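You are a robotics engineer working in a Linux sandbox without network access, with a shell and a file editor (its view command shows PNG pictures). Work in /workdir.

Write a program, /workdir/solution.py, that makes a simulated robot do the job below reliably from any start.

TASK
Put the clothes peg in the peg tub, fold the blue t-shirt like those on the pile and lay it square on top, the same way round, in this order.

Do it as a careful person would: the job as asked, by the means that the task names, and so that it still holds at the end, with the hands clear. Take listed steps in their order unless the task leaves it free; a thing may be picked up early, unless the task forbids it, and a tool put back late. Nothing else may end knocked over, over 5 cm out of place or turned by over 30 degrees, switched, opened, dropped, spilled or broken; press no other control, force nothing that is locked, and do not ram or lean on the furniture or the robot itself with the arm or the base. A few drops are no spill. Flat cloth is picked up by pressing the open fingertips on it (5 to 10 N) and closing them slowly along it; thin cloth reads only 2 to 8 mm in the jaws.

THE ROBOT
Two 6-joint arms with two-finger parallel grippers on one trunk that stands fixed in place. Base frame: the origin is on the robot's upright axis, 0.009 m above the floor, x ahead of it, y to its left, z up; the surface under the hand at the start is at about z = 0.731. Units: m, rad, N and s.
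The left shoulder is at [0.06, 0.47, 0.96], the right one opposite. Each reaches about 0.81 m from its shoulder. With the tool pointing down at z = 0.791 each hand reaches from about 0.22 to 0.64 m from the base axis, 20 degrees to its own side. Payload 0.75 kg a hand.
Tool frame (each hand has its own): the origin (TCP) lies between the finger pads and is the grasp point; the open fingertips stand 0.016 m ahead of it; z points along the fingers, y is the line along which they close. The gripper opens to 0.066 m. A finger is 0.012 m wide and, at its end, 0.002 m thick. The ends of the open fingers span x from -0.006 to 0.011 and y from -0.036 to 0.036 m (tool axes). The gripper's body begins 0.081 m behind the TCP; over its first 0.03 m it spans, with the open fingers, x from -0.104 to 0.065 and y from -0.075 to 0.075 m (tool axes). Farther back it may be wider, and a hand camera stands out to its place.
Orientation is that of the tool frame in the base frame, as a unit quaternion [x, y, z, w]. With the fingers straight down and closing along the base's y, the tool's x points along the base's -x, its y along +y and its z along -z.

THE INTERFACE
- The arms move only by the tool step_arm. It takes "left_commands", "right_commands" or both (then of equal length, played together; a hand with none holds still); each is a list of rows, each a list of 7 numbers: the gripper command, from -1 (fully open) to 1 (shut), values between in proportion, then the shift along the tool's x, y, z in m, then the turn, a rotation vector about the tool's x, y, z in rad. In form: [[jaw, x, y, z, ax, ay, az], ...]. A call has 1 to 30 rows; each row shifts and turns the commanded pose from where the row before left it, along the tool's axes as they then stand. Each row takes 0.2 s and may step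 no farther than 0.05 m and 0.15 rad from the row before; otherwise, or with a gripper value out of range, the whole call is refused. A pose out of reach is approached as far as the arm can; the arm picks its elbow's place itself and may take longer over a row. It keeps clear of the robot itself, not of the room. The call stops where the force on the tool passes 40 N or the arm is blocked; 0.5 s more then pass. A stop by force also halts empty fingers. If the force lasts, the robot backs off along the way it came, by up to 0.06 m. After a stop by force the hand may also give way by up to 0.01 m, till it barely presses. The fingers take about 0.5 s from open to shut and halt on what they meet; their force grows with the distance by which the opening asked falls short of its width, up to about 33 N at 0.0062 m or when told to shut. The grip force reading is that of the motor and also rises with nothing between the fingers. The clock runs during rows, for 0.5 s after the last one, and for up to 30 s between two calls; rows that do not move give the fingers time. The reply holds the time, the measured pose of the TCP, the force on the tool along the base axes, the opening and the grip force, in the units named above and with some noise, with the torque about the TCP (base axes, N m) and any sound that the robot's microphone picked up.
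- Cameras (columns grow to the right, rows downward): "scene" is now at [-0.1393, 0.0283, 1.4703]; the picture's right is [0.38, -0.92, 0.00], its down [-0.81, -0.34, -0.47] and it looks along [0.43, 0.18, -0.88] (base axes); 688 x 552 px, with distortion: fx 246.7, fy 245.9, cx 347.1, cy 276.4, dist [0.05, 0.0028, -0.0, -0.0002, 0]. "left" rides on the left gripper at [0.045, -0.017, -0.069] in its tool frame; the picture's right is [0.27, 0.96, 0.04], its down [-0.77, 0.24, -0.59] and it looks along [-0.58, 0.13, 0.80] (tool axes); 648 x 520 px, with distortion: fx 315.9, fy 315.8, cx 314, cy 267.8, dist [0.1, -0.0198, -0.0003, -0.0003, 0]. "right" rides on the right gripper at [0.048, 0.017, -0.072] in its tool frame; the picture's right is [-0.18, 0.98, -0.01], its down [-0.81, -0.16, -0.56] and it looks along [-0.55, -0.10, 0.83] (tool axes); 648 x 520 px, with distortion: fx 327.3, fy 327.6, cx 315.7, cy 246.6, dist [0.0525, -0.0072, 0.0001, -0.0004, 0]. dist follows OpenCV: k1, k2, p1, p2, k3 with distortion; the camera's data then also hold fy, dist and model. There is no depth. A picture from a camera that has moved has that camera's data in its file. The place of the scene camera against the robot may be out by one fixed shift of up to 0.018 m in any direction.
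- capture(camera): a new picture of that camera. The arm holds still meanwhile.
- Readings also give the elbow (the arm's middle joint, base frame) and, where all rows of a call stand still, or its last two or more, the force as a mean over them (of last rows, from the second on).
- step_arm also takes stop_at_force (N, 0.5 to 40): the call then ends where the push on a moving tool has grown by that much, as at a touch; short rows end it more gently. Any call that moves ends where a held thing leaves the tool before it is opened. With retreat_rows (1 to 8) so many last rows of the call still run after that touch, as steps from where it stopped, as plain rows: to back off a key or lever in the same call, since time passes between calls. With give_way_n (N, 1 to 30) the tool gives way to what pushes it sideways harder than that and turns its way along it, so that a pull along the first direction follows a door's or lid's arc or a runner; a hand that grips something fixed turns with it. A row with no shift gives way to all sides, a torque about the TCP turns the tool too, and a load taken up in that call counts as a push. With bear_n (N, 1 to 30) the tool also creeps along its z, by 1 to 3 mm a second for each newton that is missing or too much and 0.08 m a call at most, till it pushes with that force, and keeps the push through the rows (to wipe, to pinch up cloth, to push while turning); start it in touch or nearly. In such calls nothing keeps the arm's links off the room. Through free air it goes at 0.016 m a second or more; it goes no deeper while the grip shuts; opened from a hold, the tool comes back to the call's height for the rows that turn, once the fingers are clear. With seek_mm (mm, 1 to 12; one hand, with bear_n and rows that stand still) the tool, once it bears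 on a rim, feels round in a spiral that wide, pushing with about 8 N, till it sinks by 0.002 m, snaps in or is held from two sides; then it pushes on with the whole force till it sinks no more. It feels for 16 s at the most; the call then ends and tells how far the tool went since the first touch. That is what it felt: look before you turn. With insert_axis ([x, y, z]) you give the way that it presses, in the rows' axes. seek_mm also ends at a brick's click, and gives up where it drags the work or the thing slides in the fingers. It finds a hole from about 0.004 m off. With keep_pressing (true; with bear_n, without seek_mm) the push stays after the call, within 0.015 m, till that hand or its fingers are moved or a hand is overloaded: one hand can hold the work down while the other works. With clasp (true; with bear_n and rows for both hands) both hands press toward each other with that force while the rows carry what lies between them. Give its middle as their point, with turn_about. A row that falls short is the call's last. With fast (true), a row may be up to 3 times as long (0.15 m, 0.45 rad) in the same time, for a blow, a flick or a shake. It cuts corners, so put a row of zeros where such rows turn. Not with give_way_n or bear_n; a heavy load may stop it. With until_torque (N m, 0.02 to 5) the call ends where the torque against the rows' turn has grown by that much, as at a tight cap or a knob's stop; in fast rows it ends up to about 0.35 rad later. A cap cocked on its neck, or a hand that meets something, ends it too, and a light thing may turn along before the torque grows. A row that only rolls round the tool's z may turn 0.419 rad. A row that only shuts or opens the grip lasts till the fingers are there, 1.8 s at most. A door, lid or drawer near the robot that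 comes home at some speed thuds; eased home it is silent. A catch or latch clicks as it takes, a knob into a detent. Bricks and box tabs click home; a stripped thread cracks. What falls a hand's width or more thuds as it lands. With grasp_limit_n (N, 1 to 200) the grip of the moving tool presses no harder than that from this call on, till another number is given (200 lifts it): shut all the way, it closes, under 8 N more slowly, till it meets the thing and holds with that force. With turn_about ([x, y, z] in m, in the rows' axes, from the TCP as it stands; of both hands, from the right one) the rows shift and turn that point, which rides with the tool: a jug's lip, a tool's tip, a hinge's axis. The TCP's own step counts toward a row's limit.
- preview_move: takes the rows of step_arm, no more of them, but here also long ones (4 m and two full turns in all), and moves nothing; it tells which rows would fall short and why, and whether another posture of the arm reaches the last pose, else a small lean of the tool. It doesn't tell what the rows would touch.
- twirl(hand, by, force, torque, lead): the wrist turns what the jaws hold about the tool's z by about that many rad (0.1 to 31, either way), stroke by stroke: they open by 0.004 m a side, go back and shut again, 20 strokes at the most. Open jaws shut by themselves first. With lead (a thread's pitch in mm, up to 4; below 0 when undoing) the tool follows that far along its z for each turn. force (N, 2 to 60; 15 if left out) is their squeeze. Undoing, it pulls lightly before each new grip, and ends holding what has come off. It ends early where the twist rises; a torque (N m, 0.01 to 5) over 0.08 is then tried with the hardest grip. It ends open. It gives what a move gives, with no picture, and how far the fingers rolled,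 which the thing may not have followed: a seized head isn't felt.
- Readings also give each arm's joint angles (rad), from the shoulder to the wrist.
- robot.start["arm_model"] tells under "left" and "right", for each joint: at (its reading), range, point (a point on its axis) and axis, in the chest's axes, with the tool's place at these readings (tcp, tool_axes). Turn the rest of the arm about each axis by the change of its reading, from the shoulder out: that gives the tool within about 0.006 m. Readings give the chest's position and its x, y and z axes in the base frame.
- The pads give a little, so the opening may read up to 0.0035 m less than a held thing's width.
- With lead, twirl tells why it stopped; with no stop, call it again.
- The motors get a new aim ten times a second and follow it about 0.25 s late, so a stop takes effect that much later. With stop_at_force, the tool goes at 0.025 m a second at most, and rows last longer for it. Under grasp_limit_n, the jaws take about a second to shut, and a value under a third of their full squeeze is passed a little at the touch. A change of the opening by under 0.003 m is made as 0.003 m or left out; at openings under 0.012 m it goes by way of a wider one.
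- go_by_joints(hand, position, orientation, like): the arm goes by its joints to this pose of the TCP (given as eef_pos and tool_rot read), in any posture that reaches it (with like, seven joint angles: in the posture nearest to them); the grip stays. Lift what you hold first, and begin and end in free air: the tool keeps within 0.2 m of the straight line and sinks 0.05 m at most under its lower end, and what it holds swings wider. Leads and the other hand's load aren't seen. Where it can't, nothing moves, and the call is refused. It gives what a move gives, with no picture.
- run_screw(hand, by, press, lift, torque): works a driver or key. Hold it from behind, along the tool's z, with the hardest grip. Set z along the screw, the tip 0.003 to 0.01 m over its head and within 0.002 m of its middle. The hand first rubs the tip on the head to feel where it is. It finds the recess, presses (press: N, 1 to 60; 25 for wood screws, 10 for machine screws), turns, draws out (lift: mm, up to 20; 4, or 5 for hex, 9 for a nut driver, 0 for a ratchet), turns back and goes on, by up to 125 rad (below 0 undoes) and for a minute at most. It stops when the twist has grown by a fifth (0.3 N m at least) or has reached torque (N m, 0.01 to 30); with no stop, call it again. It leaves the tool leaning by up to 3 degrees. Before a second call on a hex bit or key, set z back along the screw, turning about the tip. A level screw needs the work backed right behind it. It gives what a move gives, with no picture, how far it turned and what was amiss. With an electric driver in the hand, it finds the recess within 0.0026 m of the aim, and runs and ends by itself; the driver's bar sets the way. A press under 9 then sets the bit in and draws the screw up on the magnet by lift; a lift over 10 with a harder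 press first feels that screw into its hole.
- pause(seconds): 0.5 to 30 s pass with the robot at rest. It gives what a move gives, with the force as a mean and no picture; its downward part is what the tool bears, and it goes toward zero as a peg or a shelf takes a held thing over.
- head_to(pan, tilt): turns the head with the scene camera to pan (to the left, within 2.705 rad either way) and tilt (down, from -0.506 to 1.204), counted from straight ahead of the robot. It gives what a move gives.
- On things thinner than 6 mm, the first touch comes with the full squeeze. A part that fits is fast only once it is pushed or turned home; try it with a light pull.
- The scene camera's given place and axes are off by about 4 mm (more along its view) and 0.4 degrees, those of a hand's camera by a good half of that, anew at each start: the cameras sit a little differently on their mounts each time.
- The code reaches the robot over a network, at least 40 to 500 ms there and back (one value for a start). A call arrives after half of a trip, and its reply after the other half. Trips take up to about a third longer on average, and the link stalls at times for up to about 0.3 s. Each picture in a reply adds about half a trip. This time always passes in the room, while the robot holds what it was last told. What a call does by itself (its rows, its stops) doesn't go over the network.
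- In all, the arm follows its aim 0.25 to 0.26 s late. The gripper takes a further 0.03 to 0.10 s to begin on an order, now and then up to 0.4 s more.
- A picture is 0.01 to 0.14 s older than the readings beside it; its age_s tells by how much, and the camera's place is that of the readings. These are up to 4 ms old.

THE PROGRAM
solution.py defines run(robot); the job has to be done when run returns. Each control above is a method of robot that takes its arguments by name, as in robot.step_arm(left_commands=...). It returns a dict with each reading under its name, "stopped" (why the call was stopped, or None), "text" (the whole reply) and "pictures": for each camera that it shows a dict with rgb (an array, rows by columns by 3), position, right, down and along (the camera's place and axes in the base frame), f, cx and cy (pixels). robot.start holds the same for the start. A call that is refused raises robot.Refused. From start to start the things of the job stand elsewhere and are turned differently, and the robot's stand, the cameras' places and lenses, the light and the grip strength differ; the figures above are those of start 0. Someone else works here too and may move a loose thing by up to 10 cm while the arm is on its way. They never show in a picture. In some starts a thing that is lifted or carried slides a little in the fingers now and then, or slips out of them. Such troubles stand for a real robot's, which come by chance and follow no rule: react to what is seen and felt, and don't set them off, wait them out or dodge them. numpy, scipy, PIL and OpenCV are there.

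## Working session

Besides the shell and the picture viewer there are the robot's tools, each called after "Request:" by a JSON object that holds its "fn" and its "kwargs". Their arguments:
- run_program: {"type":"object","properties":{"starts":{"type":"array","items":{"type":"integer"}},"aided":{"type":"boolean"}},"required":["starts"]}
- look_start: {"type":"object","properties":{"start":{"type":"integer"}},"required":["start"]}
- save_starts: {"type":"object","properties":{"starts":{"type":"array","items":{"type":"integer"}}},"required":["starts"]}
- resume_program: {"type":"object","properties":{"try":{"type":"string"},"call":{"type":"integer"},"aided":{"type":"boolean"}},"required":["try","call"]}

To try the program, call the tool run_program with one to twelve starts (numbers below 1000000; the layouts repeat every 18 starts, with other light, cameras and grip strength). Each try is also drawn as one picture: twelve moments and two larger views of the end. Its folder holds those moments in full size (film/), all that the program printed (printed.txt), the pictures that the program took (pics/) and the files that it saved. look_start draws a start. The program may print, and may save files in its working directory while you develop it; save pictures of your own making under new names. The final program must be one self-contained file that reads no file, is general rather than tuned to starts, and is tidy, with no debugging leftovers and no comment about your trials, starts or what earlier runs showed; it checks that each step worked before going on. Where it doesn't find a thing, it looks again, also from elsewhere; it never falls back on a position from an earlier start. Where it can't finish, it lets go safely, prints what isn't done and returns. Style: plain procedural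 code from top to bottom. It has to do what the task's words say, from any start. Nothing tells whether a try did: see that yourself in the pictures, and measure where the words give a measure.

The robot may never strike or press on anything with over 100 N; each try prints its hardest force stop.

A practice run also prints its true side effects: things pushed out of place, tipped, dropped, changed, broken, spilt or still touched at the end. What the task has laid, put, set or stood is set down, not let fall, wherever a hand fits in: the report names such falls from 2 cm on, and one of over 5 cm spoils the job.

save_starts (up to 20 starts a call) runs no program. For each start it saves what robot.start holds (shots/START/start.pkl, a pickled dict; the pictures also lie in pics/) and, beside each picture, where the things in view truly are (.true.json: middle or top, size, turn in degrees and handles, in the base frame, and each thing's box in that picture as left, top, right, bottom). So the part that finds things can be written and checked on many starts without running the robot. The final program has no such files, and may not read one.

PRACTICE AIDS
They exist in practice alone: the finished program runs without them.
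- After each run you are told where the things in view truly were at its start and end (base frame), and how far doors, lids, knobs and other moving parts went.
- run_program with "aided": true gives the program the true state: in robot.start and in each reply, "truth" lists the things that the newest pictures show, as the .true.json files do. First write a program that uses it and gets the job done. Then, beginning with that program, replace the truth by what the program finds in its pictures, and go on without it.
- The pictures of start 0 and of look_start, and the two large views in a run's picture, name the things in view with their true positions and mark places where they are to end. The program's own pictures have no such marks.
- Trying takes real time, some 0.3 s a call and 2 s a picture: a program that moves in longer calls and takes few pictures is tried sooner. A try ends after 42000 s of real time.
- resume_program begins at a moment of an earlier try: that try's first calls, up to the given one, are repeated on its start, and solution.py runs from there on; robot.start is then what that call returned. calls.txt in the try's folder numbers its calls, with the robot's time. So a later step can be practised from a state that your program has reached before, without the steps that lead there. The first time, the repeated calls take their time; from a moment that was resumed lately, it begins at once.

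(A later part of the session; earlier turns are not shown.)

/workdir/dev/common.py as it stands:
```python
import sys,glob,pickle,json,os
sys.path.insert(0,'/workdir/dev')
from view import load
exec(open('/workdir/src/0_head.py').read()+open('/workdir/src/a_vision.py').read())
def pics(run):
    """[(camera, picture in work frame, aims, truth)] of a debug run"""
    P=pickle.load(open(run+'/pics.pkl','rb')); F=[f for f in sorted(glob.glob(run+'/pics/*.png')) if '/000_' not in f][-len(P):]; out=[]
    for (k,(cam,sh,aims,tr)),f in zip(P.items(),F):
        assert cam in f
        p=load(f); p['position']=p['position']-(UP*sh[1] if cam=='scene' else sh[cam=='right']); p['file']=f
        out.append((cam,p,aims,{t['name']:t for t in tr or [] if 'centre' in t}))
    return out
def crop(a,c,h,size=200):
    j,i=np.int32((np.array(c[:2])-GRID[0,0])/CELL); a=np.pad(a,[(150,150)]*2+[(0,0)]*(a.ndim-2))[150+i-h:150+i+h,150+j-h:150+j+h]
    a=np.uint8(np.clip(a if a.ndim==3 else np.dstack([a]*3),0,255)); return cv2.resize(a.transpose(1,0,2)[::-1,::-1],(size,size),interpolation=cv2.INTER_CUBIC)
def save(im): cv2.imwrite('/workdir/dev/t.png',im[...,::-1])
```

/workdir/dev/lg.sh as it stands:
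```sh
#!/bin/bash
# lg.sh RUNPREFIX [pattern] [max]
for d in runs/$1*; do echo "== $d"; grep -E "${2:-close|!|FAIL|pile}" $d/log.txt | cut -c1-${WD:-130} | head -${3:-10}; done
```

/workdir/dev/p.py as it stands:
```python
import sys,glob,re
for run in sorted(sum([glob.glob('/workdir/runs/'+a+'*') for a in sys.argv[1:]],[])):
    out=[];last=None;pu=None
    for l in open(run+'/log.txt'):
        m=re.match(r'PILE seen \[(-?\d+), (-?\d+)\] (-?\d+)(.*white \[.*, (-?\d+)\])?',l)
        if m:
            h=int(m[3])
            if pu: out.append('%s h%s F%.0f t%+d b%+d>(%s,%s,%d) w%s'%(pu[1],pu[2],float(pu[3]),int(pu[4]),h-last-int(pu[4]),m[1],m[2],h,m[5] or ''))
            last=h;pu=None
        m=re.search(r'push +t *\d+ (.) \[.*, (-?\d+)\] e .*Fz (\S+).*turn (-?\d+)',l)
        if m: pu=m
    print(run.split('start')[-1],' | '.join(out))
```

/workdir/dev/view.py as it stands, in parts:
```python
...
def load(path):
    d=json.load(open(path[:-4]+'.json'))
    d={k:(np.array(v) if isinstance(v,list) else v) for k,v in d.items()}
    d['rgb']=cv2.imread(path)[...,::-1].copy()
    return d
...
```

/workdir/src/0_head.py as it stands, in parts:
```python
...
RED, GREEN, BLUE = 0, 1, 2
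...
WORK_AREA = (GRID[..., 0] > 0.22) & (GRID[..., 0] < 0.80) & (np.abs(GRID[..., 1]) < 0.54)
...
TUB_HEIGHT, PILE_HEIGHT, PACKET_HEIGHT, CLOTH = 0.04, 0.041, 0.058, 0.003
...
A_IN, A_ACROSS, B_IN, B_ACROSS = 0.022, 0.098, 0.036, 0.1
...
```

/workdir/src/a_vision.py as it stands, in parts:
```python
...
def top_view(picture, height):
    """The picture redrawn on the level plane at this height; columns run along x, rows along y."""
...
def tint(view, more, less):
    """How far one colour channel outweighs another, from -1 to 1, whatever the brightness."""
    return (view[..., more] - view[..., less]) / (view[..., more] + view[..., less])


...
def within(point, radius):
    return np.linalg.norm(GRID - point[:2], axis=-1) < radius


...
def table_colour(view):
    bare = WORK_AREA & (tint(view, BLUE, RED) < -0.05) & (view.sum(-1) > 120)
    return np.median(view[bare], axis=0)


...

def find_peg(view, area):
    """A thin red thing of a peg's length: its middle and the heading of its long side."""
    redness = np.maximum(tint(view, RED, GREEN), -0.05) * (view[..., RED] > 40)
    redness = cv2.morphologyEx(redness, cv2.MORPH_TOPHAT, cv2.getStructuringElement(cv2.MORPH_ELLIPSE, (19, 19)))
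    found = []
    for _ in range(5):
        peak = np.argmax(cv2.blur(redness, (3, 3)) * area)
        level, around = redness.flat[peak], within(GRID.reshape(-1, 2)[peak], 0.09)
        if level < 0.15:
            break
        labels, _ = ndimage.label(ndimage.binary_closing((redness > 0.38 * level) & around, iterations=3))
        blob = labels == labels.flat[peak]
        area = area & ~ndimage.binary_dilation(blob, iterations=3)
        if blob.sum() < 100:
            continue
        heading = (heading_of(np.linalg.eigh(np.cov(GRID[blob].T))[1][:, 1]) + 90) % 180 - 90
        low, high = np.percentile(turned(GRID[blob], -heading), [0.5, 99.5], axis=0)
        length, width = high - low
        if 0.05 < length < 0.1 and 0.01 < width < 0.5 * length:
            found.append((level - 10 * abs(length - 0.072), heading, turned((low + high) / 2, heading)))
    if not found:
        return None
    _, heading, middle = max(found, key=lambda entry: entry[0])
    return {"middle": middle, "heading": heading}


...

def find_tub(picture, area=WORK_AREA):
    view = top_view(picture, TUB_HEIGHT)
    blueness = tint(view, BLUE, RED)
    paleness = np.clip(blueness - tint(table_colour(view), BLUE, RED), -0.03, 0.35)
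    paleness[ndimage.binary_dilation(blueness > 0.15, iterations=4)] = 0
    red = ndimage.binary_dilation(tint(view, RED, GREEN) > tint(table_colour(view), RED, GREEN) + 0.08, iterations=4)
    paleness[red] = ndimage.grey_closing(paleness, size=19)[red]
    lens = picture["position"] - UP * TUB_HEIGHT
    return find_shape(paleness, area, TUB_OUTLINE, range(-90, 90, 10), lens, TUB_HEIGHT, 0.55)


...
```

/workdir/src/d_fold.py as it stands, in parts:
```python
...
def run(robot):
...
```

Request:
{"fn": "run_program", "kwargs": {"starts": [288,289,290,292,293,294,296,297,300,301,302,305], "aided": true}}

```text
start 288: the program ran to its end; ended at 259 s after 134 calls; force stops 0; side effects: none; picture: runs/027_start288/film.png
truly, at the start (base frame, m): clothes peg middle [0.473, -0.148, 0.739], turned -20.0 degrees; peg tub top [0.525, 0.372, 0.735], turned -113.0 degrees; blue t-shirt middle [0.422, 0.097, 0.734], its own corners (two of the hem, then the upper outer ends) [[0.66, -0.057, 0.733], [0.641, 0.274, 0.733], [0.289, 0.337, 0.733], [0.39, -0.059, 0.757]], the middle of its top edge [0.221, 0.079, 0.733], 100% lying open; peg tub middle [0.525, 0.372, 0.752], turned -113.0 degrees; vinegar bottle middle [0.403, 0.491, 0.787], turned -99.0 degrees; folded yellow t-shirt middle [0.413, -0.313, 0.762], turned -79.0 degrees; oil bottle middle [0.29, 0.473, 0.787], turned -74.0 degrees; folded white t-shirt middle [0.412, -0.306, 0.741], turned -82.0 degrees; shaker cap middle [0.227, 0.518, 0.741], turned -61.0 degrees; red cap middle [0.48, 0.6, 0.742], turned -106.0 degrees
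truly, at the end (base frame, m): clothes peg middle [0.53, 0.374, 0.744], turned 159.0 degrees; peg tub top [0.525, 0.371, 0.735], turned -114.0 degrees; blue t-shirt middle [0.417, -0.3, 0.786], its own corners (two of the hem, then the upper outer ends) [[0.498, -0.234, 0.774], [0.486, -0.283, 0.774], [0.438, -0.253, 0.774], [0.412, -0.308, 0.787]], the middle of its top edge [0.536, -0.269, 0.774], 30% lying open; folded yellow t-shirt middle [0.426, -0.299, 0.762], turned -81.0 degrees; peg tub middle [0.525, 0.371, 0.752], turned -114.0 degrees; folded white t-shirt middle [0.428, -0.29, 0.741], turned -81.0 degrees; cruet leaflet middle [0.678, 0.754, 0.86], turned -85.0 degrees

start 289: the program ran to its end; ended at 240 s after 142 calls; force stops 0; side effects: none; picture: runs/027_start289/film.png
truly, at the start (base frame, m): clothes peg middle [0.644, -0.111, 0.742], turned 12.0 degrees; peg tub top [0.457, 0.377, 0.737], turned -50.0 degrees; blue t-shirt middle [0.414, 0.082, 0.736], its own corners (two of the hem, then the upper outer ends) [[0.658, -0.051, 0.735], [0.618, 0.278, 0.735], [0.378, 0.163, 0.748], [0.321, -0.174, 0.735]], the middle of its top edge [0.213, 0.07, 0.735], 95% lying open; folded yellow t-shirt middle [0.395, -0.312, 0.764], turned -77.0 degrees; folded white t-shirt middle [0.394, -0.304, 0.743], turned -79.0 degrees; oil bottle middle [0.283, 0.422, 0.786], turned -77.0 degrees; peg tub middle [0.457, 0.377, 0.752], turned -50.0 degrees; vinegar bottle middle [0.372, 0.475, 0.786], turned -89.0 degrees; shaker cap middle [0.182, 0.466, 0.742], turned -96.0 degrees; red cap middle [0.425, 0.536, 0.744], turned -118.0 degrees
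truly, at the end (base frame, m): clothes peg middle [0.445, 0.355, 0.763], turned -141.0 degrees; peg tub top [0.456, 0.373, 0.737], turned -49.0 degrees; blue t-shirt middle [0.401, -0.293, 0.789], its own corners (two of the hem, then the upper outer ends) [[0.454, -0.233, 0.776], [0.501, -0.304, 0.79], [0.43, -0.262, 0.775], [0.38, -0.295, 0.784]], the middle of its top edge [0.515, -0.256, 0.774], 30% lying open; vinegar bottle middle [0.372, 0.475, 0.786], turned -89.0 degrees; oil bottle middle [0.283, 0.422, 0.786], turned -77.0 degrees; cruet stand middle [0.3, 0.626, 0.804], turned -84.0 degrees; peg tub middle [0.456, 0.373, 0.752], turned -49.0 degrees; green cap middle [0.441, 0.643, 0.744], turned -104.0 degrees; folded yellow t-shirt middle [0.405, -0.291, 0.764], turned -73.0 degrees; cruet leaflet middle [0.646, 0.759, 0.856], turned -84.0 degrees

start 290: the program ran to its end; ended at 246 s after 138 calls; force stops 0; side effects: none; picture: runs/027_start290/film.png
truly, at the start (base frame, m): clothes peg middle [0.546, -0.133, 0.743], turned 3.0 degrees; peg tub top [0.541, 0.366, 0.739], turned -102.0 degrees; blue t-shirt middle [0.438, 0.065, 0.737], its own corners (two of the hem, then the upper outer ends) [[0.673, -0.096, 0.737], [0.666, 0.236, 0.737], [0.318, 0.315, 0.738], [0.328, -0.189, 0.738]], the middle of its top edge [0.235, 0.061, 0.737], 100% lying open; folded yellow t-shirt middle [0.37, -0.349, 0.766], turned -97.0 degrees; folded white t-shirt middle [0.368, -0.352, 0.745], turned -100.0 degrees; peg tub middle [0.541, 0.366, 0.754], turned -102.0 degrees; oil bottle middle [0.385, 0.476, 0.79], turned -104.0 degrees; shaker cap middle [0.246, 0.43, 0.745], turned -131.0 degrees; vinegar bottle middle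 [0.465, 0.481, 0.79], turned -73.0 degrees
truly, at the end (base frame, m): clothes peg middle [0.537, 0.365, 0.747], turned 173.0 degrees; peg tub top [0.541, 0.366, 0.739], turned -102.0 degrees; blue t-shirt middle [0.371, -0.339, 0.79], its own corners (two of the hem, then the upper outer ends) [[0.459, -0.318, 0.778], [0.44, -0.363, 0.781], [0.434, -0.314, 0.777], [0.358, -0.342, 0.781]], the middle of its top edge [0.488, -0.364, 0.778], 30% lying open; vinegar bottle middle [0.465, 0.481, 0.79], turned -73.0 degrees; folded yellow t-shirt middle [0.392, -0.347, 0.766], turned -100.0 degrees; peg tub middle [0.541, 0.366, 0.754], turned -102.0 degrees

start 292: the program ran to its end; ended at 276 s after 150 calls; force stops 0; side effects: none; picture: runs/027_start292/film.png
truly, at the start (base frame, m): clothes peg middle [0.592, -0.2, 0.746], turned -7.0 degrees; peg tub top [0.566, 0.3, 0.742], turned -87.0 degrees; blue t-shirt middle [0.417, 0.041, 0.741], its own corners (two of the hem, then the upper outer ends) [[0.644, -0.13, 0.74], [0.652, 0.202, 0.741], [0.308, 0.265, 0.746], [0.295, -0.207, 0.741]], the middle of its top edge [0.215, 0.048, 0.74], 100% lying open; folded yellow t-shirt middle [0.379, -0.334, 0.77], turned -100.0 degrees; folded white t-shirt middle [0.378, -0.336, 0.748], turned -103.0 degrees; shaker cap middle [0.25, 0.414, 0.747], turned -47.0 degrees; oil bottle middle [0.304, 0.463, 0.788], turned -53.0 degrees; vinegar bottle middle [0.375, 0.447, 0.788], turned -32.0 degrees
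truly, at the end (base frame, m): clothes peg middle [0.567, 0.3, 0.75], turned -175.0 degrees; peg tub top [0.568, 0.299, 0.742], turned -87.0 degrees; blue t-shirt middle [0.381, -0.333, 0.794], its own corners (two of the hem, then the upper outer ends) [[0.472, -0.298, 0.782], [0.464, -0.347, 0.787], [0.423, -0.304, 0.781], [0.383, -0.349, 0.794]], the middle of its top edge [0.498, -0.358, 0.782], 29% lying open; peg tub middle [0.568, 0.299, 0.758], turned -87.0 degrees; cruet leaflet middle [0.743, 0.674, 0.872], turned -91.0 degrees

start 293: the program ran to its end; ended at 266 s after 144 calls; force stops 0; side effects: none; picture: runs/027_start293/film.png
truly, at the start (base frame, m): clothes peg middle [0.441, -0.191, 0.742], turned -42.0 degrees; peg tub top [0.654, 0.258, 0.737], turned -93.0 degrees; blue t-shirt middle [0.434, 0.04, 0.737], its own corners (two of the hem, then the upper outer ends) [[0.646, -0.152, 0.735], [0.675, 0.18, 0.736], [0.337, 0.294, 0.736], [0.269, -0.148, 0.735]], the middle of its top edge [0.285, 0.085, 0.745], 95% lying open; oil bottle middle [0.375, 0.422, 0.786], turned -102.0 degrees; vinegar bottle middle [0.472, 0.387, 0.786], turned -61.0 degrees; shaker cap middle [0.262, 0.411, 0.743], turned -105.0 degrees; folded yellow t-shirt middle [0.377, -0.36, 0.765], turned -99.0 degrees; peg tub middle [0.654, 0.258, 0.752], turned -93.0 degrees; folded white t-shirt middle [0.375, -0.361, 0.744], turned -101.0 degrees
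truly, at the end (base frame, m): clothes peg middle [0.656, 0.257, 0.746], turned 177.0 degrees; peg tub top [0.656, 0.258, 0.737], turned -93.0 degrees; blue t-shirt middle [0.402, -0.375, 0.79], its own corners (two of the hem, then the upper outer ends) [[0.468, -0.363, 0.791], [0.482, -0.386, 0.781], [0.493, -0.358, 0.776], [0.372, -0.408, 0.799]], the middle of its top edge [0.524, -0.39, 0.778], 28% lying open; folded yellow t-shirt middle [0.404, -0.373, 0.765], turned -100.0 degrees

start 294: the program ran to its end; ended at 131 s after 86 calls; force stops 0; side effects: none; picture: runs/027_start294/film.png
truly, at the start (base frame, m): clothes peg middle [0.554, -0.206, 0.743], turned 8.0 degrees; peg tub top [0.588, 0.268, 0.738], turned -111.0 degrees; blue t-shirt middle [0.446, 0.02, 0.736], its own corners (two of the hem, then the upper outer ends) [[0.664, -0.163, 0.736], [0.689, 0.169, 0.736], [0.351, 0.281, 0.737], [0.312, -0.222, 0.737]], the middle of its top edge [0.243, 0.036, 0.736], 100% lying open; oil bottle middle [0.404, 0.397, 0.788], turned -90.0 degrees; shaker cap middle [0.282, 0.401, 0.744], turned -75.0 degrees; vinegar bottle middle [0.507, 0.378, 0.788], turned -96.0 degrees; folded yellow t-shirt middle [0.366, -0.365, 0.765], turned -94.0 degrees; peg tub middle [0.588, 0.268, 0.754], turned -111.0 degrees; folded white t-shirt middle [0.364, -0.362, 0.744], turned -97.0 degrees
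truly, at the end (base frame, m): clothes peg middle [0.372, -0.055, 0.746], turned 91.0 degrees; blue t-shirt middle [0.447, 0.02, 0.736], its own corners (two of the hem, then the upper outer ends) [[0.664, -0.163, 0.736], [0.689, 0.169, 0.736], [0.352, 0.278, 0.737], [0.312, -0.222, 0.737]], the middle of its top edge [0.247, 0.036, 0.736], 100% lying open; folded yellow t-shirt middle [0.366, -0.365, 0.765], turned -94.0 degrees; folded white t-shirt middle [0.364, -0.362, 0.744], turned -97.0 degrees
Not done: the peg could not be put in the tub

start 296: the program ran to its end; ended at 277 s after 143 calls; force stops 0; side effects: none; picture: runs/027_start296/film.png
truly, at the start (base frame, m): clothes peg middle [0.557, -0.214, 0.743], turned 4.0 degrees; peg tub top [0.546, 0.357, 0.74], turned -119.0 degrees; blue t-shirt middle [0.423, 0.035, 0.739], its own corners (two of the hem, then the upper outer ends) [[0.647, -0.137, 0.737], [0.655, 0.195, 0.737], [0.308, 0.286, 0.738], [0.38, -0.118, 0.762]], the middle of its top edge [0.223, 0.033, 0.737], 98% lying open; oil bottle middle [0.353, 0.422, 0.786], turned -133.0 degrees; vinegar bottle middle [0.444, 0.428, 0.786], turned -67.0 degrees; peg tub middle [0.546, 0.357, 0.756], turned -119.0 degrees; shaker cap middle [0.234, 0.447, 0.744], turned -44.0 degrees; folded yellow t-shirt middle [0.329, -0.361, 0.767], turned -86.0 degrees; folded white t-shirt middle [0.33, -0.355, 0.745], turned -89.0 degrees; shaker cap middle [0.244, 0.534, 0.744], turned -78.0 degrees; cruet stand middle [0.407, 0.59, 0.803], turned -78.0 degrees
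truly, at the end (base frame, m): clothes peg middle [0.542, 0.357, 0.747], turned 149.0 degrees; peg tub top [0.549, 0.356, 0.74], turned -119.0 degrees; blue t-shirt middle [0.338, -0.34, 0.792], its own corners (two of the hem, then the upper outer ends) [[0.419, -0.304, 0.778], [0.408, -0.347, 0.779], [0.344, -0.298, 0.778], [0.356, -0.336, 0.782]], the middle of its top edge [0.462, -0.351, 0.77], 30% lying open; folded yellow t-shirt middle [0.338, -0.351, 0.767], turned -92.0 degrees; peg tub middle [0.549, 0.356, 0.756], turned -119.0 degrees; cruet leaflet middle [0.747, 0.667, 0.865], turned -92.0 degrees

start 297: the program ran to its end; ended at 321 s after 149 calls; force stops 0; side effects: none; picture: runs/027_start297/film.png
truly, at the start (base frame, m): clothes peg middle [0.447, -0.157, 0.743], turned 21.0 degrees; peg tub top [0.397, 0.353, 0.738], turned -85.0 degrees; blue t-shirt middle [0.411, 0.063, 0.737], its own corners (two of the hem, then the upper outer ends) [[0.641, -0.107, 0.736], [0.636, 0.226, 0.737], [0.288, 0.306, 0.736], [0.382, -0.036, 0.765]], the middle of its top edge [0.207, 0.051, 0.736], 96% lying open; vinegar bottle middle [0.438, 0.467, 0.786], turned -110.0 degrees; peg tub middle [0.397, 0.353, 0.755], turned -85.0 degrees; folded yellow t-shirt middle [0.429, -0.324, 0.766], turned -92.0 degrees; oil bottle middle [0.346, 0.472, 0.786], turned -85.0 degrees; folded white t-shirt middle [0.427, -0.324, 0.744], turned -94.0 degrees; red cap middle [0.477, 0.609, 0.745], turned -94.0 degrees; shaker cap middle [0.208, 0.463, 0.744], turned -98.0 degrees; cruet stand middle [0.342, 0.616, 0.804], turned -95.0 degrees; pepper shaker middle [0.208, 0.594, 0.761], turned -98.0 degrees; green cap middle [0.463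, 0.693, 0.745], turned -108.0 degrees
truly, at the end (base frame, m): clothes peg middle [0.387, 0.343, 0.747], turned -174.0 degrees; peg tub top [0.399, 0.353, 0.738], turned -85.0 degrees; blue t-shirt middle [0.434, -0.33, 0.791], its own corners (two of the hem, then the upper outer ends) [[0.518, -0.311, 0.777], [0.487, -0.313, 0.781], [0.467, -0.295, 0.777], [0.43, -0.365, 0.795]], the middle of its top edge [0.558, -0.359, 0.778], 28% lying open; oil bottle middle [0.346, 0.472, 0.786], turned -85.0 degrees; vinegar bottle middle [0.438, 0.467, 0.786], turned -110.0 degrees; red cap middle [0.477, 0.609, 0.745], turned -94.0 degrees; peg tub middle [0.399, 0.353, 0.755], turned -85.0 degrees; folded yellow t-shirt middle [0.45, -0.323, 0.766], turned -96.0 degrees; folded white t-shirt middle [0.448, -0.329, 0.744], turned -96.0 degrees; cruet leaflet middle [0.699, 0.704, 0.869], turned -88.0 degrees

start 300: the program ran to its end; ended at 249 s after 133 calls; force stops 0; side effects: none; picture: runs/027_start300/film.png
truly, at the start (base frame, m): clothes peg middle [0.462, -0.138, 0.746], turned 12.0 degrees; peg tub top [0.472, 0.372, 0.742], turned -57.0 degrees; blue t-shirt middle [0.41, 0.064, 0.74], its own corners (two of the hem, then the upper outer ends) [[0.65, -0.091, 0.74], [0.634, 0.242, 0.74], [0.284, 0.311, 0.741], [0.308, -0.193, 0.741]], the middle of its top edge [0.208, 0.055, 0.74], 100% lying open; oil bottle middle [0.323, 0.46, 0.788], turned -103.0 degrees; peg tub middle [0.472, 0.372, 0.759], turned -57.0 degrees; vinegar bottle middle [0.427, 0.47, 0.788], turned -69.0 degrees; folded yellow t-shirt middle [0.421, -0.323, 0.769], turned -84.0 degrees; shaker cap middle [0.185, 0.446, 0.747], turned -62.0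 degrees; folded white t-shirt middle [0.421, -0.318, 0.748], turned -87.0 degrees
truly, at the end (base frame, m): clothes peg middle [0.473, 0.374, 0.75], turned -147.0 degrees; peg tub top [0.476, 0.375, 0.742], turned -57.0 degrees; blue t-shirt middle [0.407, -0.329, 0.793], its own corners (two of the hem, then the upper outer ends) [[0.487, -0.29, 0.784], [0.454, -0.329, 0.79], [0.424, -0.285, 0.78], [0.441, -0.352, 0.797]], the middle of its top edge [0.528, -0.32, 0.781], 28% lying open; oil bottle middle [0.323, 0.46, 0.788], turned -103.0 degrees; vinegar bottle middle [0.427, 0.47, 0.788], turned -69.0 degrees; cruet stand middle [0.321, 0.615, 0.805], turned -97.0 degrees; red cap middle [0.464, 0.592, 0.748], turned -126.0 degrees; folded yellow t-shirt middle [0.433, -0.327, 0.769], turned -86.0 degrees; peg tub middle [0.476, 0.375, 0.759], turned -57.0 degrees; folded white t-shirt middle [0.435, -0.325, 0.748], turned -86.0 degrees; green cap middle [0.468, 0.702, 0.748], turned -85.0 degrees; cruet leaflet middle [0.69, 0.719, 0.863], turned -87.0 degrees

start 301: the program ran to its end; ended at 248 s after 145 calls; force stops 0; side effects: none; picture: runs/027_start301/film.png
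truly, at the start (base frame, m): clothes peg middle [0.55, -0.178, 0.745], turned 5.0 degrees; peg tub top [0.456, 0.372, 0.741], turned -84.0 degrees; blue t-shirt middle [0.416, 0.059, 0.74], its own corners (two of the hem, then the upper outer ends) [[0.646, -0.106, 0.739], [0.584, 0.095, 0.75], [0.311, 0.314, 0.738], [0.298, -0.189, 0.74]], the middle of its top edge [0.214, 0.065, 0.739], 100% lying open; oil bottle middle [0.356, 0.449, 0.787], turned -129.0 degrees; peg tub middle [0.456, 0.372, 0.758], turned -84.0 degrees; folded yellow t-shirt middle [0.339, -0.333, 0.768], turned -94.0 degrees; shaker cap middle [0.241, 0.462, 0.746], turned -35.0 degrees; vinegar bottle middle [0.455, 0.49, 0.787], turned -81.0 degrees; folded white t-shirt middle [0.338, -0.333, 0.747], turned -97.0 degrees
truly, at the end (base frame, m): clothes peg middle [0.467, 0.391, 0.75], turned -170.0 degrees; peg tub top [0.459, 0.378, 0.741], turned -82.0 degrees; blue t-shirt middle [0.351, -0.341, 0.793], its own corners (two of the hem, then the upper outer ends) [[0.438, -0.321, 0.78], [0.427, -0.378, 0.786], [0.425, -0.329, 0.78], [0.36, -0.382, 0.796]], the middle of its top edge [0.464, -0.354, 0.78], 28% lying open; vinegar bottle middle [0.455, 0.49, 0.787], turned -81.0 degrees; cruet stand middle [0.372, 0.607, 0.803], turned -91.0 degrees; peg tub middle [0.459, 0.378, 0.758], turned -82.0 degrees; cruet leaflet middle [0.732, 0.698, 0.873], turned -91.0 degrees

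start 302: the program ran to its end; ended at 283 s after 143 calls; force stops 0; side effects: none; picture: runs/027_start302/film.png
truly, at the start (base frame, m): clothes peg middle [0.481, -0.272, 0.752], turned -9.0 degrees; peg tub top [0.554, 0.271, 0.747], turned -105.0 degrees; blue t-shirt middle [0.423, -0.048, 0.747], its own corners (two of the hem, then the upper outer ends) [[0.635, -0.233, 0.745], [0.669, 0.098, 0.745], [0.298, 0.167, 0.745], [0.28, -0.279, 0.746]], the middle of its top edge [0.228, -0.018, 0.745], 98% lying open; oil bottle middle [0.366, 0.331, 0.798], turned -41.0 degrees; shaker cap middle [0.289, 0.362, 0.753], turned -102.0 degrees; folded yellow t-shirt middle [0.315, -0.41, 0.775], turned -106.0 degrees; folded white t-shirt middle [0.313, -0.411, 0.753], turned -108.0 degrees; peg tub middle [0.554, 0.271, 0.763], turned -105.0 degrees; vinegar bottle middle [0.528, 0.375, 0.798], turned -111.0 degrees; shaker cap middle [0.314, 0.466, 0.753], turned -110.0 degrees
truly, at the end (base frame, m): clothes peg middle [0.549, 0.265, 0.756], turned 174.0 degrees; peg tub top [0.554, 0.271, 0.747], turned -105.0 degrees; blue t-shirt middle [0.348, -0.425, 0.799], its own corners (two of the hem, then the upper outer ends) [[0.429, -0.425, 0.787], [0.415, -0.445, 0.786], [0.37, -0.385, 0.786], [0.37, -0.448, 0.8]], the middle of its top edge [0.465, -0.461, 0.787], 29% lying open; vinegar bottle middle [0.528, 0.375, 0.798], turned -111.0 degrees; red cap middle [0.576, 0.422, 0.754], turned -44.0 degrees; green cap middle [0.598, 0.514, 0.754], turned -111.0 degrees; peg tub middle [0.554, 0.271, 0.763], turned -105.0 degrees

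start 305: the program ran to its end; ended at 146 s after 87 calls; force stops 0; side effects: none; picture: runs/027_start305/film.png
truly, at the start (base frame, m): clothes peg middle [0.574, -0.193, 0.755], turned 0.0 degrees; peg tub top [0.531, 0.345, 0.751], turned -101.0 degrees; blue t-shirt middle [0.429, 0.012, 0.75], its own corners (two of the hem, then the upper outer ends) [[0.668, -0.145, 0.748], [0.533, 0.052, 0.758], [0.312, 0.266, 0.749], [0.323, -0.239, 0.749]], the middle of its top edge [0.23, 0.011, 0.748], 98% lying open; oil bottle middle [0.334, 0.398, 0.799], turned -66.0 degrees; folded yellow t-shirt middle [0.441, -0.367, 0.778], turned -84.0 degrees; folded white t-shirt middle [0.441, -0.362, 0.757], turned -87.0 degrees; vinegar bottle middle [0.422, 0.408, 0.799], turned -111.0 degrees; shaker cap middle [0.244, 0.393, 0.756], turned -78.0 degrees; peg tub middle [0.531, 0.345, 0.767], turned -101.0 degrees
truly, at the end (base frame, m): clothes peg middle [0.399, -0.06, 0.758], turned 89.0 degrees; blue t-shirt middle [0.431, 0.013, 0.75], its own corners (two of the hem, then the upper outer ends) [[0.668, -0.144, 0.748], [0.535, 0.052, 0.758], [0.315, 0.262, 0.749], [0.325, -0.236, 0.749]], the middle of its top edge [0.234, 0.014, 0.748], 97% lying open; folded yellow t-shirt middle [0.441, -0.367, 0.778], turned -84.0 degrees; folded white t-shirt middle [0.441, -0.362, 0.757], turned -87.0 degrees
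Not done: the peg could not be put in the tub
```

```bash
cd /workdir && for n in 294 305 289; do WD=170 dev/lg.sh 027_start$n 'peg|tub|inside|rim| ! ' 13 | sed 's/np.float64//; s/array//g'; done; python3 dev/p.py 027 | cut -c1-220; C=5 python3 dev/m.py 027; grep -h -o "'U': [^]]*" runs/027*/log.txt | tr -d ' ' | tr '\n' ' '
```

```text
== runs/027_start294
peg right [ 0.548 -0.204  0.045  7.553  0.     0.   ] {'middle': ([ 0.557, -0.204]), 'heading': (9.886260087437876)}
 36 peg    t 45 r [559, -203, 4] e [2, 1, -1] ln0 Fz 1.9 mx-0.01 w 16.8
 37 peg up t 46 r [559, -202, 69] e [2, 2, -6] ln0 Fz -2.2 mx0.02 w 16.8
peg left [  0.371  -0.055   0.045 -87.337   0.232  -4.995] None
 46 peg up t 62 l [373, -57, 112] e [1, -2, -3] ln7 Fz -0.1 mx-0.02 w 66.0
peg left [  0.372  -0.055   0.045 -87.203   0.244  -4.994] None
 52 peg up t 72 l [372, -55, 110] e [0, -1, -5] ln7 Fz -1.2 mx0.00 w 66.0
peg left [  0.371  -0.055   0.045 -87.219   0.243  -4.994] None
 58 peg up t 82 l [374, -56, 112] e [3, -2, -3] ln7 Fz -0.1 mx0.00 w 66.0
peg left [  0.371  -0.055   0.045 -87.413   0.226  -4.995] None
 64 peg up t 93 l [375, -56, 113] e [3, -2, -2] ln7 Fz 0.3 mx0.00 w 66.0
peg left [  0.371  -0.055   0.045 -87.216   0.243  -4.994] None
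 70 peg up t103 l [373, -55, 111] e [1, 0, -4] ln7 Fz -0.7 mx-0.01 w 66.0
== runs/027_start305
peg right [ 0.564 -0.187  0.045 -0.276  0.    -0.   ] {'middle': ([ 0.578, -0.194]), 'heading': (-0.08446369886524963)}
peg right [ 0.578 -0.194  0.045 -0.084  1.    -0.001] {'middle': ([ 0.579, -0.195]), 'heading': (0.7213577744272754)}
 27 peg    t 42 r [580, -194, 4] e [1, 1, -1] ln0 Fz 0.7 mx0.03 w 16.6
 28 peg up t 43 r [578, -196, 66] e [-1, -1, -9] ln1 Fz -0.4 mx-0.02 w 16.6
peg left [  0.397  -0.057   0.045 -89.799   0.046 -13.   ] {'middle': ([ 0.401, -0.038]), 'heading': (77.29353707663324)}
peg left [   0.401   -0.038    0.045 -102.706   -2.2     -9.755] None
 39 peg up t 62 l [404, -40, 111] e [3, -2, -4] ln12 Fz -1.1 mx-0.01 w 66.0
peg left [  0.397  -0.057   0.045 -89.547   0.103 -13.   ] None
 45 peg up t 74 l [398, -58, 113] e [1, -1, -2] ln15 Fz -1.3 mx0.01 w 66.0
peg left [  0.397  -0.057   0.045 -89.758   0.055 -13.   ] None
 51 peg up t 85 l [395, -60, 108] e [-2, -3, -7] ln15 Fz -1.1 mx-0.02 w 66.0
peg left [  0.397  -0.057   0.045 -89.841   0.036 -13.   ] {'middle': ([ 0.401, -0.038]), 'heading': (77.2482153235388)}
peg left [   0.401   -0.038    0.045 -102.752   -2.207   -9.753] None
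== runs/027_start289
peg right [ 0.624 -0.103  0.045 11.535 25.475  5.199] {'middle': ([ 0.632, -0.112]), 'heading': (7.096212474513408)}
 34 peg    t 44 r [632, -113, 2] e [-1, -1, -3] ln28 Fz 1.4 mx0.06 w 13.9
 35 peg up t 45 r [634, -112, 67] e [2, 0, -8] ln28 Fz -1.8 mx-0.04 w 13.9
peg left [  0.435   0.033   0.045 -82.435   0.132  -0.991] {'middle': ([0.436, 0.032]), 'heading': (-83.68264301374671)}
 45 peg    t 62 l [437, 32, 8] e [1, -1, 0] ln1 Fz 0.4 mx-0.01 w 15.5
 46 peg up t 63 l [435, 33, 72] e [-1, 1, -6] ln2 Fz 0.7 mx-0.01 w 15.5
tub [ 0.444  0.37   0.155 40.     0.     0.   ] {'match': 0.9200022220611572, 'middle': ([0.444, 0.37 ]), 'heading': 40, 'scale': (0.96, 1)}
 51 rim    t 72 l [443, 373, 32] e [-1, 3, -1] ln0 Fz 2.6 mx-0.03 w 15.7 0.5
 52 in tub t 73 l [446, 373, 18] e [2, 3, 9] ln0 Fz 20.6 mx-0.07 w 14.8
inside {'middle': ([0.441, 0.366]), 'heading': (35.26668368316197)}
mark peg 58 t 79.5 wall 406
288 r h10 F-1 t-6 b+0>(378,-180,5) w-2 | r h9 F1 t-5 b-2>(378,-80,-2) w-2 | l h12 F3 t+6 b+3>(385,-180,7) w2 | r h14 F3 t+1 b+2>(402,-282,10) w9 | r h12 F-1 t+1 b-1>(402,-290,10) w9
289 r h10 F-1 t-7 b+9>(352,-172,16) w3 | r h9 F0 t-6 b+1>(328,-72,11) w3 | l h11 F-0 t+2 b+1>(357,-193,14) w6 | r h12 F3 t+0 b+4>(389,-284,18) w12
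290 r h8 F1 t+1 b+5>(372,-244,0) w-5 | r h8 F0 t-1 b+0>(378,-156,-1) w-5 | r h11 F1 t+0 b+0>(382,-74,-1) w-5 | l h9 F1 t-2 b+6>(389,-168,3) w0 | r h16 F3 t-6 b+2>(389,-248,-1) w1 | r h13 F2 t-7 b+0>(382,-338,-8) w-3
292 r h11 F0 t+4 b+5>(384,-238,0) w-3 | r h10 F0 t+1 b+0>(386,-150,1) w-2 | r h8 F1 t+1 b-2>(388,-78,0) w-2 | l h9 F0 t-3 b+0>(386,-165,-3) w-1 | l h9 F1 t-1 b+1>(386,-193,-3) w-1 | r h15 F2 t-3 b-1>(382,-256,-7) w5 | r 
293 r h11 F1 t+3 b+2>(376,-272,-3) w-2 | r h9 F0 t+2 b+1>(384,-180,0) w1 | r h9 F1 t+1 b+0>(388,-86,1) w1 | l h14 F5 t-4 b+3>(396,-177,0) w7 | r h6 F-2 t-6 b+2>(400,-285,-4) w4 | r h9 F-1 t-6 b+1>(391,-372,-9) w0
294 
296 r h8 F-1 t-6 b+9>(300,-254,7) w3 | r h9 F0 t-5 b+1>(296,-168,3) w1 | r h8 F0 t-4 b+1>(296,-98,0) w1 | l h15 F6 t+2 b+3>(304,-182,5) w4 | r h13 F2 t-2 b+3>(311,-254,6) w7 | r h13 F3 t-4 b+3>(319,-337,5) w7 | r h10 F0 
297 r h13 F1 t+4 b-3>(428,-224,0) w-4 | r h6 F0 t+6 b-3>(430,-128,3) w-100 | r h11 F1 t+5 b+0>(426,-54,8) w-100 | l h10 F0 t-5 b-2>(434,-150,1) w-1 | l h6 F3 t-1 b+1>(435,-174,1) w-1 | l h10 F6 t-1 b+3>(437,-207,3) w0 | 
300 r h11 F1 t+0 b+3>(398,-200,9) w3 | r h11 F1 t-4 b+1>(386,-80,6) w3 | l h11 F1 t+0 b+2>(400,-158,8) w3 | r h9 F-1 t-2 b+0>(412,-240,6) w2 | r h7 F-1 t-1 b+0>(421,-325,5) w2
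301 r h10 F2 t-3 b-5>(354,-214,-11) w-7 | r h9 F1 t+4 b-1>(374,-114,-8) w-7 | l h9 F0 t+0 b+6>(365,-208,-2) w-2 | r h8 F-1 t-4 b+0>(362,-274,-6) w-5 | r h10 F-1 t-1 b+0>(357,-335,-7) w-6
302 r h10 F-0 t+1 b-3>(334,-302,-16) w-7 | r h9 F1 t+5 b-2>(366,-196,-13) w-5 | r h10 F2 t+5 b+1>(384,-86,-7) w-5 | l h17 F4 t-2 b+4>(384,-181,-5) w3 | r h8 F2 t-7 b+2>(375,-298,-10) w0 | r h8 F-1 t-8 b+0>(344,-411,-18) 
305 
288 R [-91 -95 -90] L [93 98 99] N [-101 -102 -104] F [120 104 108] pr [-28 -13] fill 89 top 46 
289 R [-95 -94 -89] L [102 101  89] N [ -93  -98 -106] F [130 109 113] pr [-24 -25] fill 86 top 38 
290 R [ -83  -94 -103] L [107 106  99] N [-111 -112 -111] F [101  88  97] pr [-41   2] fill 87 top 54 
292 R [-92 -94 -96] L [98 92 86] N [-108 -110 -104] F [104  98 106] pr [-34 -18] fill 92 top 41 
293 R [-65 -80 -93] L [92 88 85] N [-105 -104 -107] F [123 110 109] pr [-2147483648 -2147483648] fill 67 top 43 
/workdir/runs/027_start294 no lay
296 R [-88 -80 -82] L [104 110 100] N [-90 -96 -96] F [116 106 116] pr [-25  -2] fill 90 top 48 
297 R [ -87  -96 -102] L [91 85 75] N [-127 -111 -100] F [105 102 103] pr [-23 -18] fill 89 top 49 
300 R [-93 -91 -87] L [81 90 87] N [-139 -129 -114] F [104  91  96] pr [-39 -12] fill 87 top 48 
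301 R [ -77  -94 -103] L [85 90 93] N [-120 -117 -112] F [100  91  98] pr [-36  -3] fill 84 top 45 
302 R [-111 -105  -94] L [78 86 89] N [-102 -107 -105] F [116 100  98] pr [-31 -24] fill 91 top 47 
/workdir/runs/027_start305 no lay
mean [        -88         -92         -94          93          95          90
        -109        -109        -106         112         100         104
 -2147483648 -2147483648          86          46] 
sd   [         11           7           7           9           8           7
          14           9           5          10           7           7
 -2147483648 -2147483648           7           4]
'U':[1,1,-1,1,1,1,-1,-1 'U':[-1,1,1,-1,1,1,1,-1 'U':[1,-1,1,1,-1,1,1,1 'U':[-1,1,-1,1,1,-1,1,1 'U':[-1,-1,1,-1,1,1,-1,1 'U':[-1,-1,-1,1,-1,1,1,-1 'U':[1,-1,-1,-1,1,-1,1,1 'U':[1,1,-1,-1,-1,1,-1,1 'U':[1,1,1,-1,-1,-1,1,-1 'U':[-1,1,1,1,-1,-1,-1,1 'U':[1,-1,1,1,1,-1,-1,-1 'U':[-1,-1,-1,-1,-1,-1,-1,-1 /workdir/dev/m.py:14: RuntimeWarning: Mean of empty slice.
  o=(tint(v,RED,BLUE)>.25)&m; pr=turned(GRID[o].mean(0)-pile['middle'],-pile['heading'])*1000
numpy/_core/_methods.py:136: RuntimeWarning: invalid value encountered in divide
  ret = um.true_divide(
/workdir/dev/m.py:15: RuntimeWarning: invalid value encountered in cast
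  row=np.r_[sides[:,0],sides[:,1],ends[:,0],ends[:,1],pr,fill*100,top]; D.append((run,var,row)); r=np.int32(row.round())
/workdir/dev/m.py:20: RuntimeWarning: invalid value encountered in cast
  A=np.array([d[2] for d in D]); print('mean',np.int32(A.mean(0).round()),'\nsd  ',np.int32(A.std(0).round())); pickle.dump(D,open('/tmp/m.pkl','wb'))
```

View /workdir/dev/t.png

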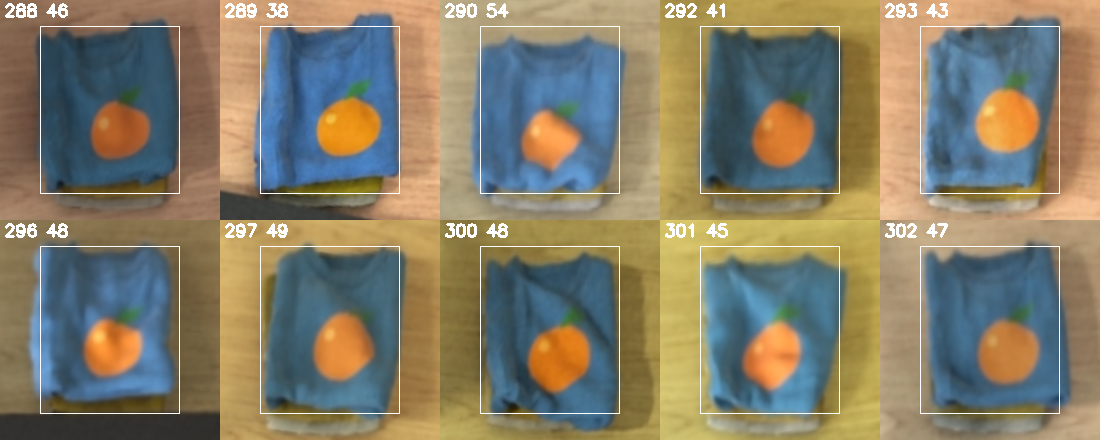

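```bash
cd /workdir
cat > /tmp/a.py <<'E'
exec(open('/workdir/dev/common.py').read())
rows=[]
for n,idx in ((294,1),(305,1),(305,2),(289,1),(289,2)):
    P=[p for p in pics(f'runs/027_start{n}') if p[0]=='left']; p=P[idx]; c=p[2][0][:2]
    v=top_view(p[1],.015); r=np.maximum(tint(v,RED,GREEN),-.05)*(v[...,RED]>40); r=cv2.morphologyEx(r,cv2.MORPH_TOPHAT,cv2.getStructuringElement(cv2.MORPH_ELLIPSE,(19,19)))
    rows.append(np.vstack([cv2.resize(p[1]['rgb'],(260,208)),np.hstack([crop(v,c,40,130),crop(r*500,c,40,130)])]))
save(np.hstack(rows))
E
python3 /tmp/a.py
```

```text
(no output)
```

View /workdir/dev/t.png

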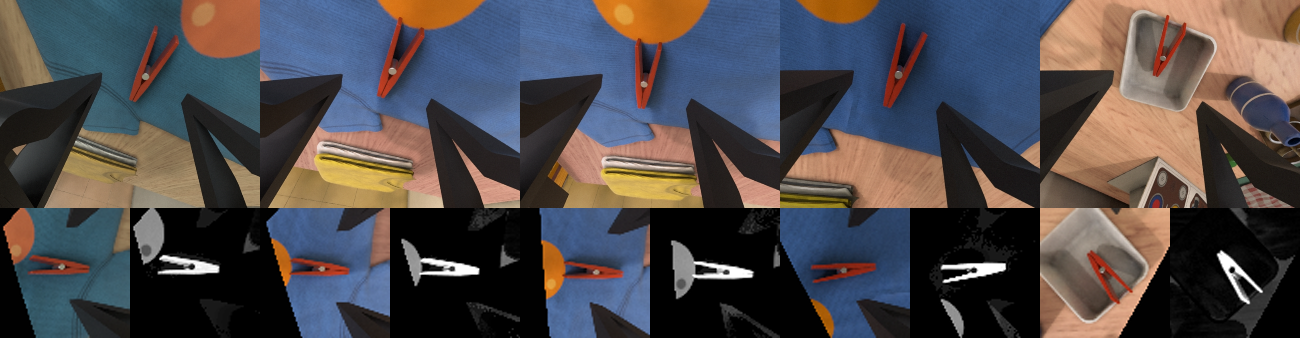

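```bash
cd /workdir && python3 - <<'E'
p='/workdir/src/a_vision.py'; s=open(p).read()
s=s.replace('''def find_peg(view, area):
    """A thin red thing of a peg's length: its middle and the heading of its long side."""
    redness = np.maximum(tint(view, RED, GREEN), -0.05) * (view[..., RED] > 40)
''','''def find_peg(view, area, sharpness=0.6):
    """A thin red thing of a peg's length: its middle and the heading of its long side."""
    unseen = ndimage.binary_dilation(view.max(-1) <= 1)
    redness = np.where(unseen, 1, np.maximum(tint(view, RED, GREEN), -0.05) * (view[..., RED] > 40))
''').replace("(redness > 0.38 * level) & around","(redness > sharpness * level) & around").replace('''cv2.MORPH_ELLIPSE, (19, 19)))
    found = []''','''cv2.MORPH_ELLIPSE, (19, 19)))
    redness[unseen] = 0
    found = []''')
open(p,'w').write(s)
E
cat > /tmp/a.py <<'E'
exec(open('/workdir/dev/common.py').read())
from multiprocessing import Pool
def one(run):
    try: b=pickle.load(open(run+'/peg.pkl','rb'))[0]
    except Exception: b=999
    K=list(pickle.load(open(run+'/pics.pkl','rb'))); P=pics(run); out=[]
    for k,p in list(zip(K,P)):
        if p[0]=='scene' or k>b: continue
        aim=p[2][p[0]=='right']
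        if abs(aim[2]-.045)<1e-4:
            g=find_peg(top_view(p[1],.015),within(aim,.14)); t=p[3].get('clothes peg')
            out.append('MISS' if g is None else '%d'%((g['heading']-t['yaw']+90)%180-90) if t else '?')
        elif aim[2]>.09:
            t=find_tub(p[1],within(aim,.06)); g=find_peg(top_view(p[1],.015),within(aim,.06)); T=p[3]
            f=lambda a:np.int32(np.round(1000*np.array(a)))
            out.append('tub %s m%.2f true %s seen %s'%(f(t['middle']-aim[:2]),t['match'],f(np.subtract(T['peg tub']['centre'],T['clothes peg']['centre'])[:2]),None if g is None else f(t['middle']-g['middle'])) if t and 'clothes peg' in T else 'NOTUB')
    return run[-3:]+' '+' '.join(out)
print('\n'.join(Pool(6).map(one,sorted(glob.glob('runs/02[67]*')))))
E
python3 /tmp/a.py
```

```text
multiprocessing.pool.RemoteTraceback: 
"""
Traceback (most recent call last):
  File "/tmp/a.py", line 14, in one
    t=find_tub(p[1],within(aim,.06)); g=find_peg(top_view(p[1],.015),within(aim,.06)); T=p[3]
  File "<string>", line 255, in find_tub
  File "<string>", line 238, in find_shape
  File "<string>", line 226, in match
cv2.error: OpenCV(4.12.0) /io/opencv/modules/imgproc/src/templmatch.cpp:767: error: (-215:Assertion failed) _img.size().height >= _templ.size().height && _img.size().width >= _templ.size().width in function 'matchTemplateMask'

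"""

The above exception was the direct cause of the following exception:

Traceback (most recent call last):
  File "/tmp/a.py", line 18, in <module>
    print('\n'.join(Pool(6).map(one,sorted(glob.glob('runs/02[67]*')))))
                    ~~~~~~~~~~~^^^^^^^^^^^^^^^^^^^^^^^^^^^^^^^^^^^^^^^
cv2.error: OpenCV(4.12.0) /io/opencv/modules/imgproc/src/templmatch.cpp:767: error: (-215:Assertion failed) _img.size().height >= _templ.size().height && _img.size().width >= _templ.size().width in function 'matchTemplateMask'
```

```bash
cd /workdir && python3 - <<'E'
p='/workdir/src/a_vision.py'; s=open(p).read()
s=s.replace("def find_tub(picture, area=WORK_AREA):","def find_tub(picture, area=WORK_AREA, wall_height=TUB_HEIGHT):").replace("lens, TUB_HEIGHT, 0.55)","lens, wall_height, 0.55)")
s=s.replace('''    paleness[ndimage.binary_dilation(blueness > 0.15, iterations=4)] = 0
''','''    dark = view.sum(-1) < 0.33 * table_colour(view).sum()
    paleness[dark | ndimage.binary_dilation(blueness > 0.15, iterations=4)] = 0
''')
open(p,'w').write(s)
E
sed -i 's/find_tub(p\[1\],within(aim,.06))/find_tub(p[1],within(aim,.06),0)/' /tmp/a.py; python3 /tmp/a.py
```

```text
271 -5 -4 1 tub [ 8 12] m0.87 true [12 24] seen [10 22]
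273 -1 0 0 tub [ 4 10] m0.88 true [7 5] seen [5 5]
274 0 0 0 tub [2 0] m0.80 true [5 9] seen [3 8]
277 -1 0 tub [4 2] m0.78 true [3 1] seen [2 1]
278 -6 0 tub [ 8 -2] m0.85 true [-6  2] seen [1 0]
280 2 1 2 tub [8 6] m0.86 true [3 3] seen [0 5]
281 -1 0 tub [0 6] m0.88 true [-6  0] seen [-6  0]
284 2 -3 tub [ 8 14] m0.90 true [7 9] seen [4 9]
285 -3 -1 tub [6 4] m0.84 true [10  4] seen [7 6]
286 4 -1 tub [ 4 -2] m0.81 true [4 1] seen [2 0]
288 0 -2 tub [-2 -2] m0.88 true [-5 -3] seen [-4 -4]
289 -4 0 tub [ 6 12] m0.88 true [11 18] seen [ 9 15]
290 -2 -1 -4 tub [ 4 -2] m0.87 true [4 1] seen [ 7 -1]
292 0 0 -1 tub [14  0] m0.74 true [ 1 -1] seen [8 2]
293 -4 -3 NOTUB
294 2 -7 -7 -6 -6 -5 -6 -7
296 -6 -6 0 tub [4 4] m0.86 true [ 7 -1] seen [ 7 -2]
297 3 2 tub [ 6 12] m0.94 true [12 10] seen [ 9 10]
300 -3 -2 tub [2 8] m0.84 true [3 1] seen [3 2]
301 2 3 -3 tub [-6  2] m0.76 true [ -8 -13] seen [ -4 -12]
302 2 -3 tub [ 6 12] m0.92 true [5 6] seen [3 4]
305 0 0 -4 -3 -5 -5 -4 -3 -4 -3 -4 -3 -4 -3
```

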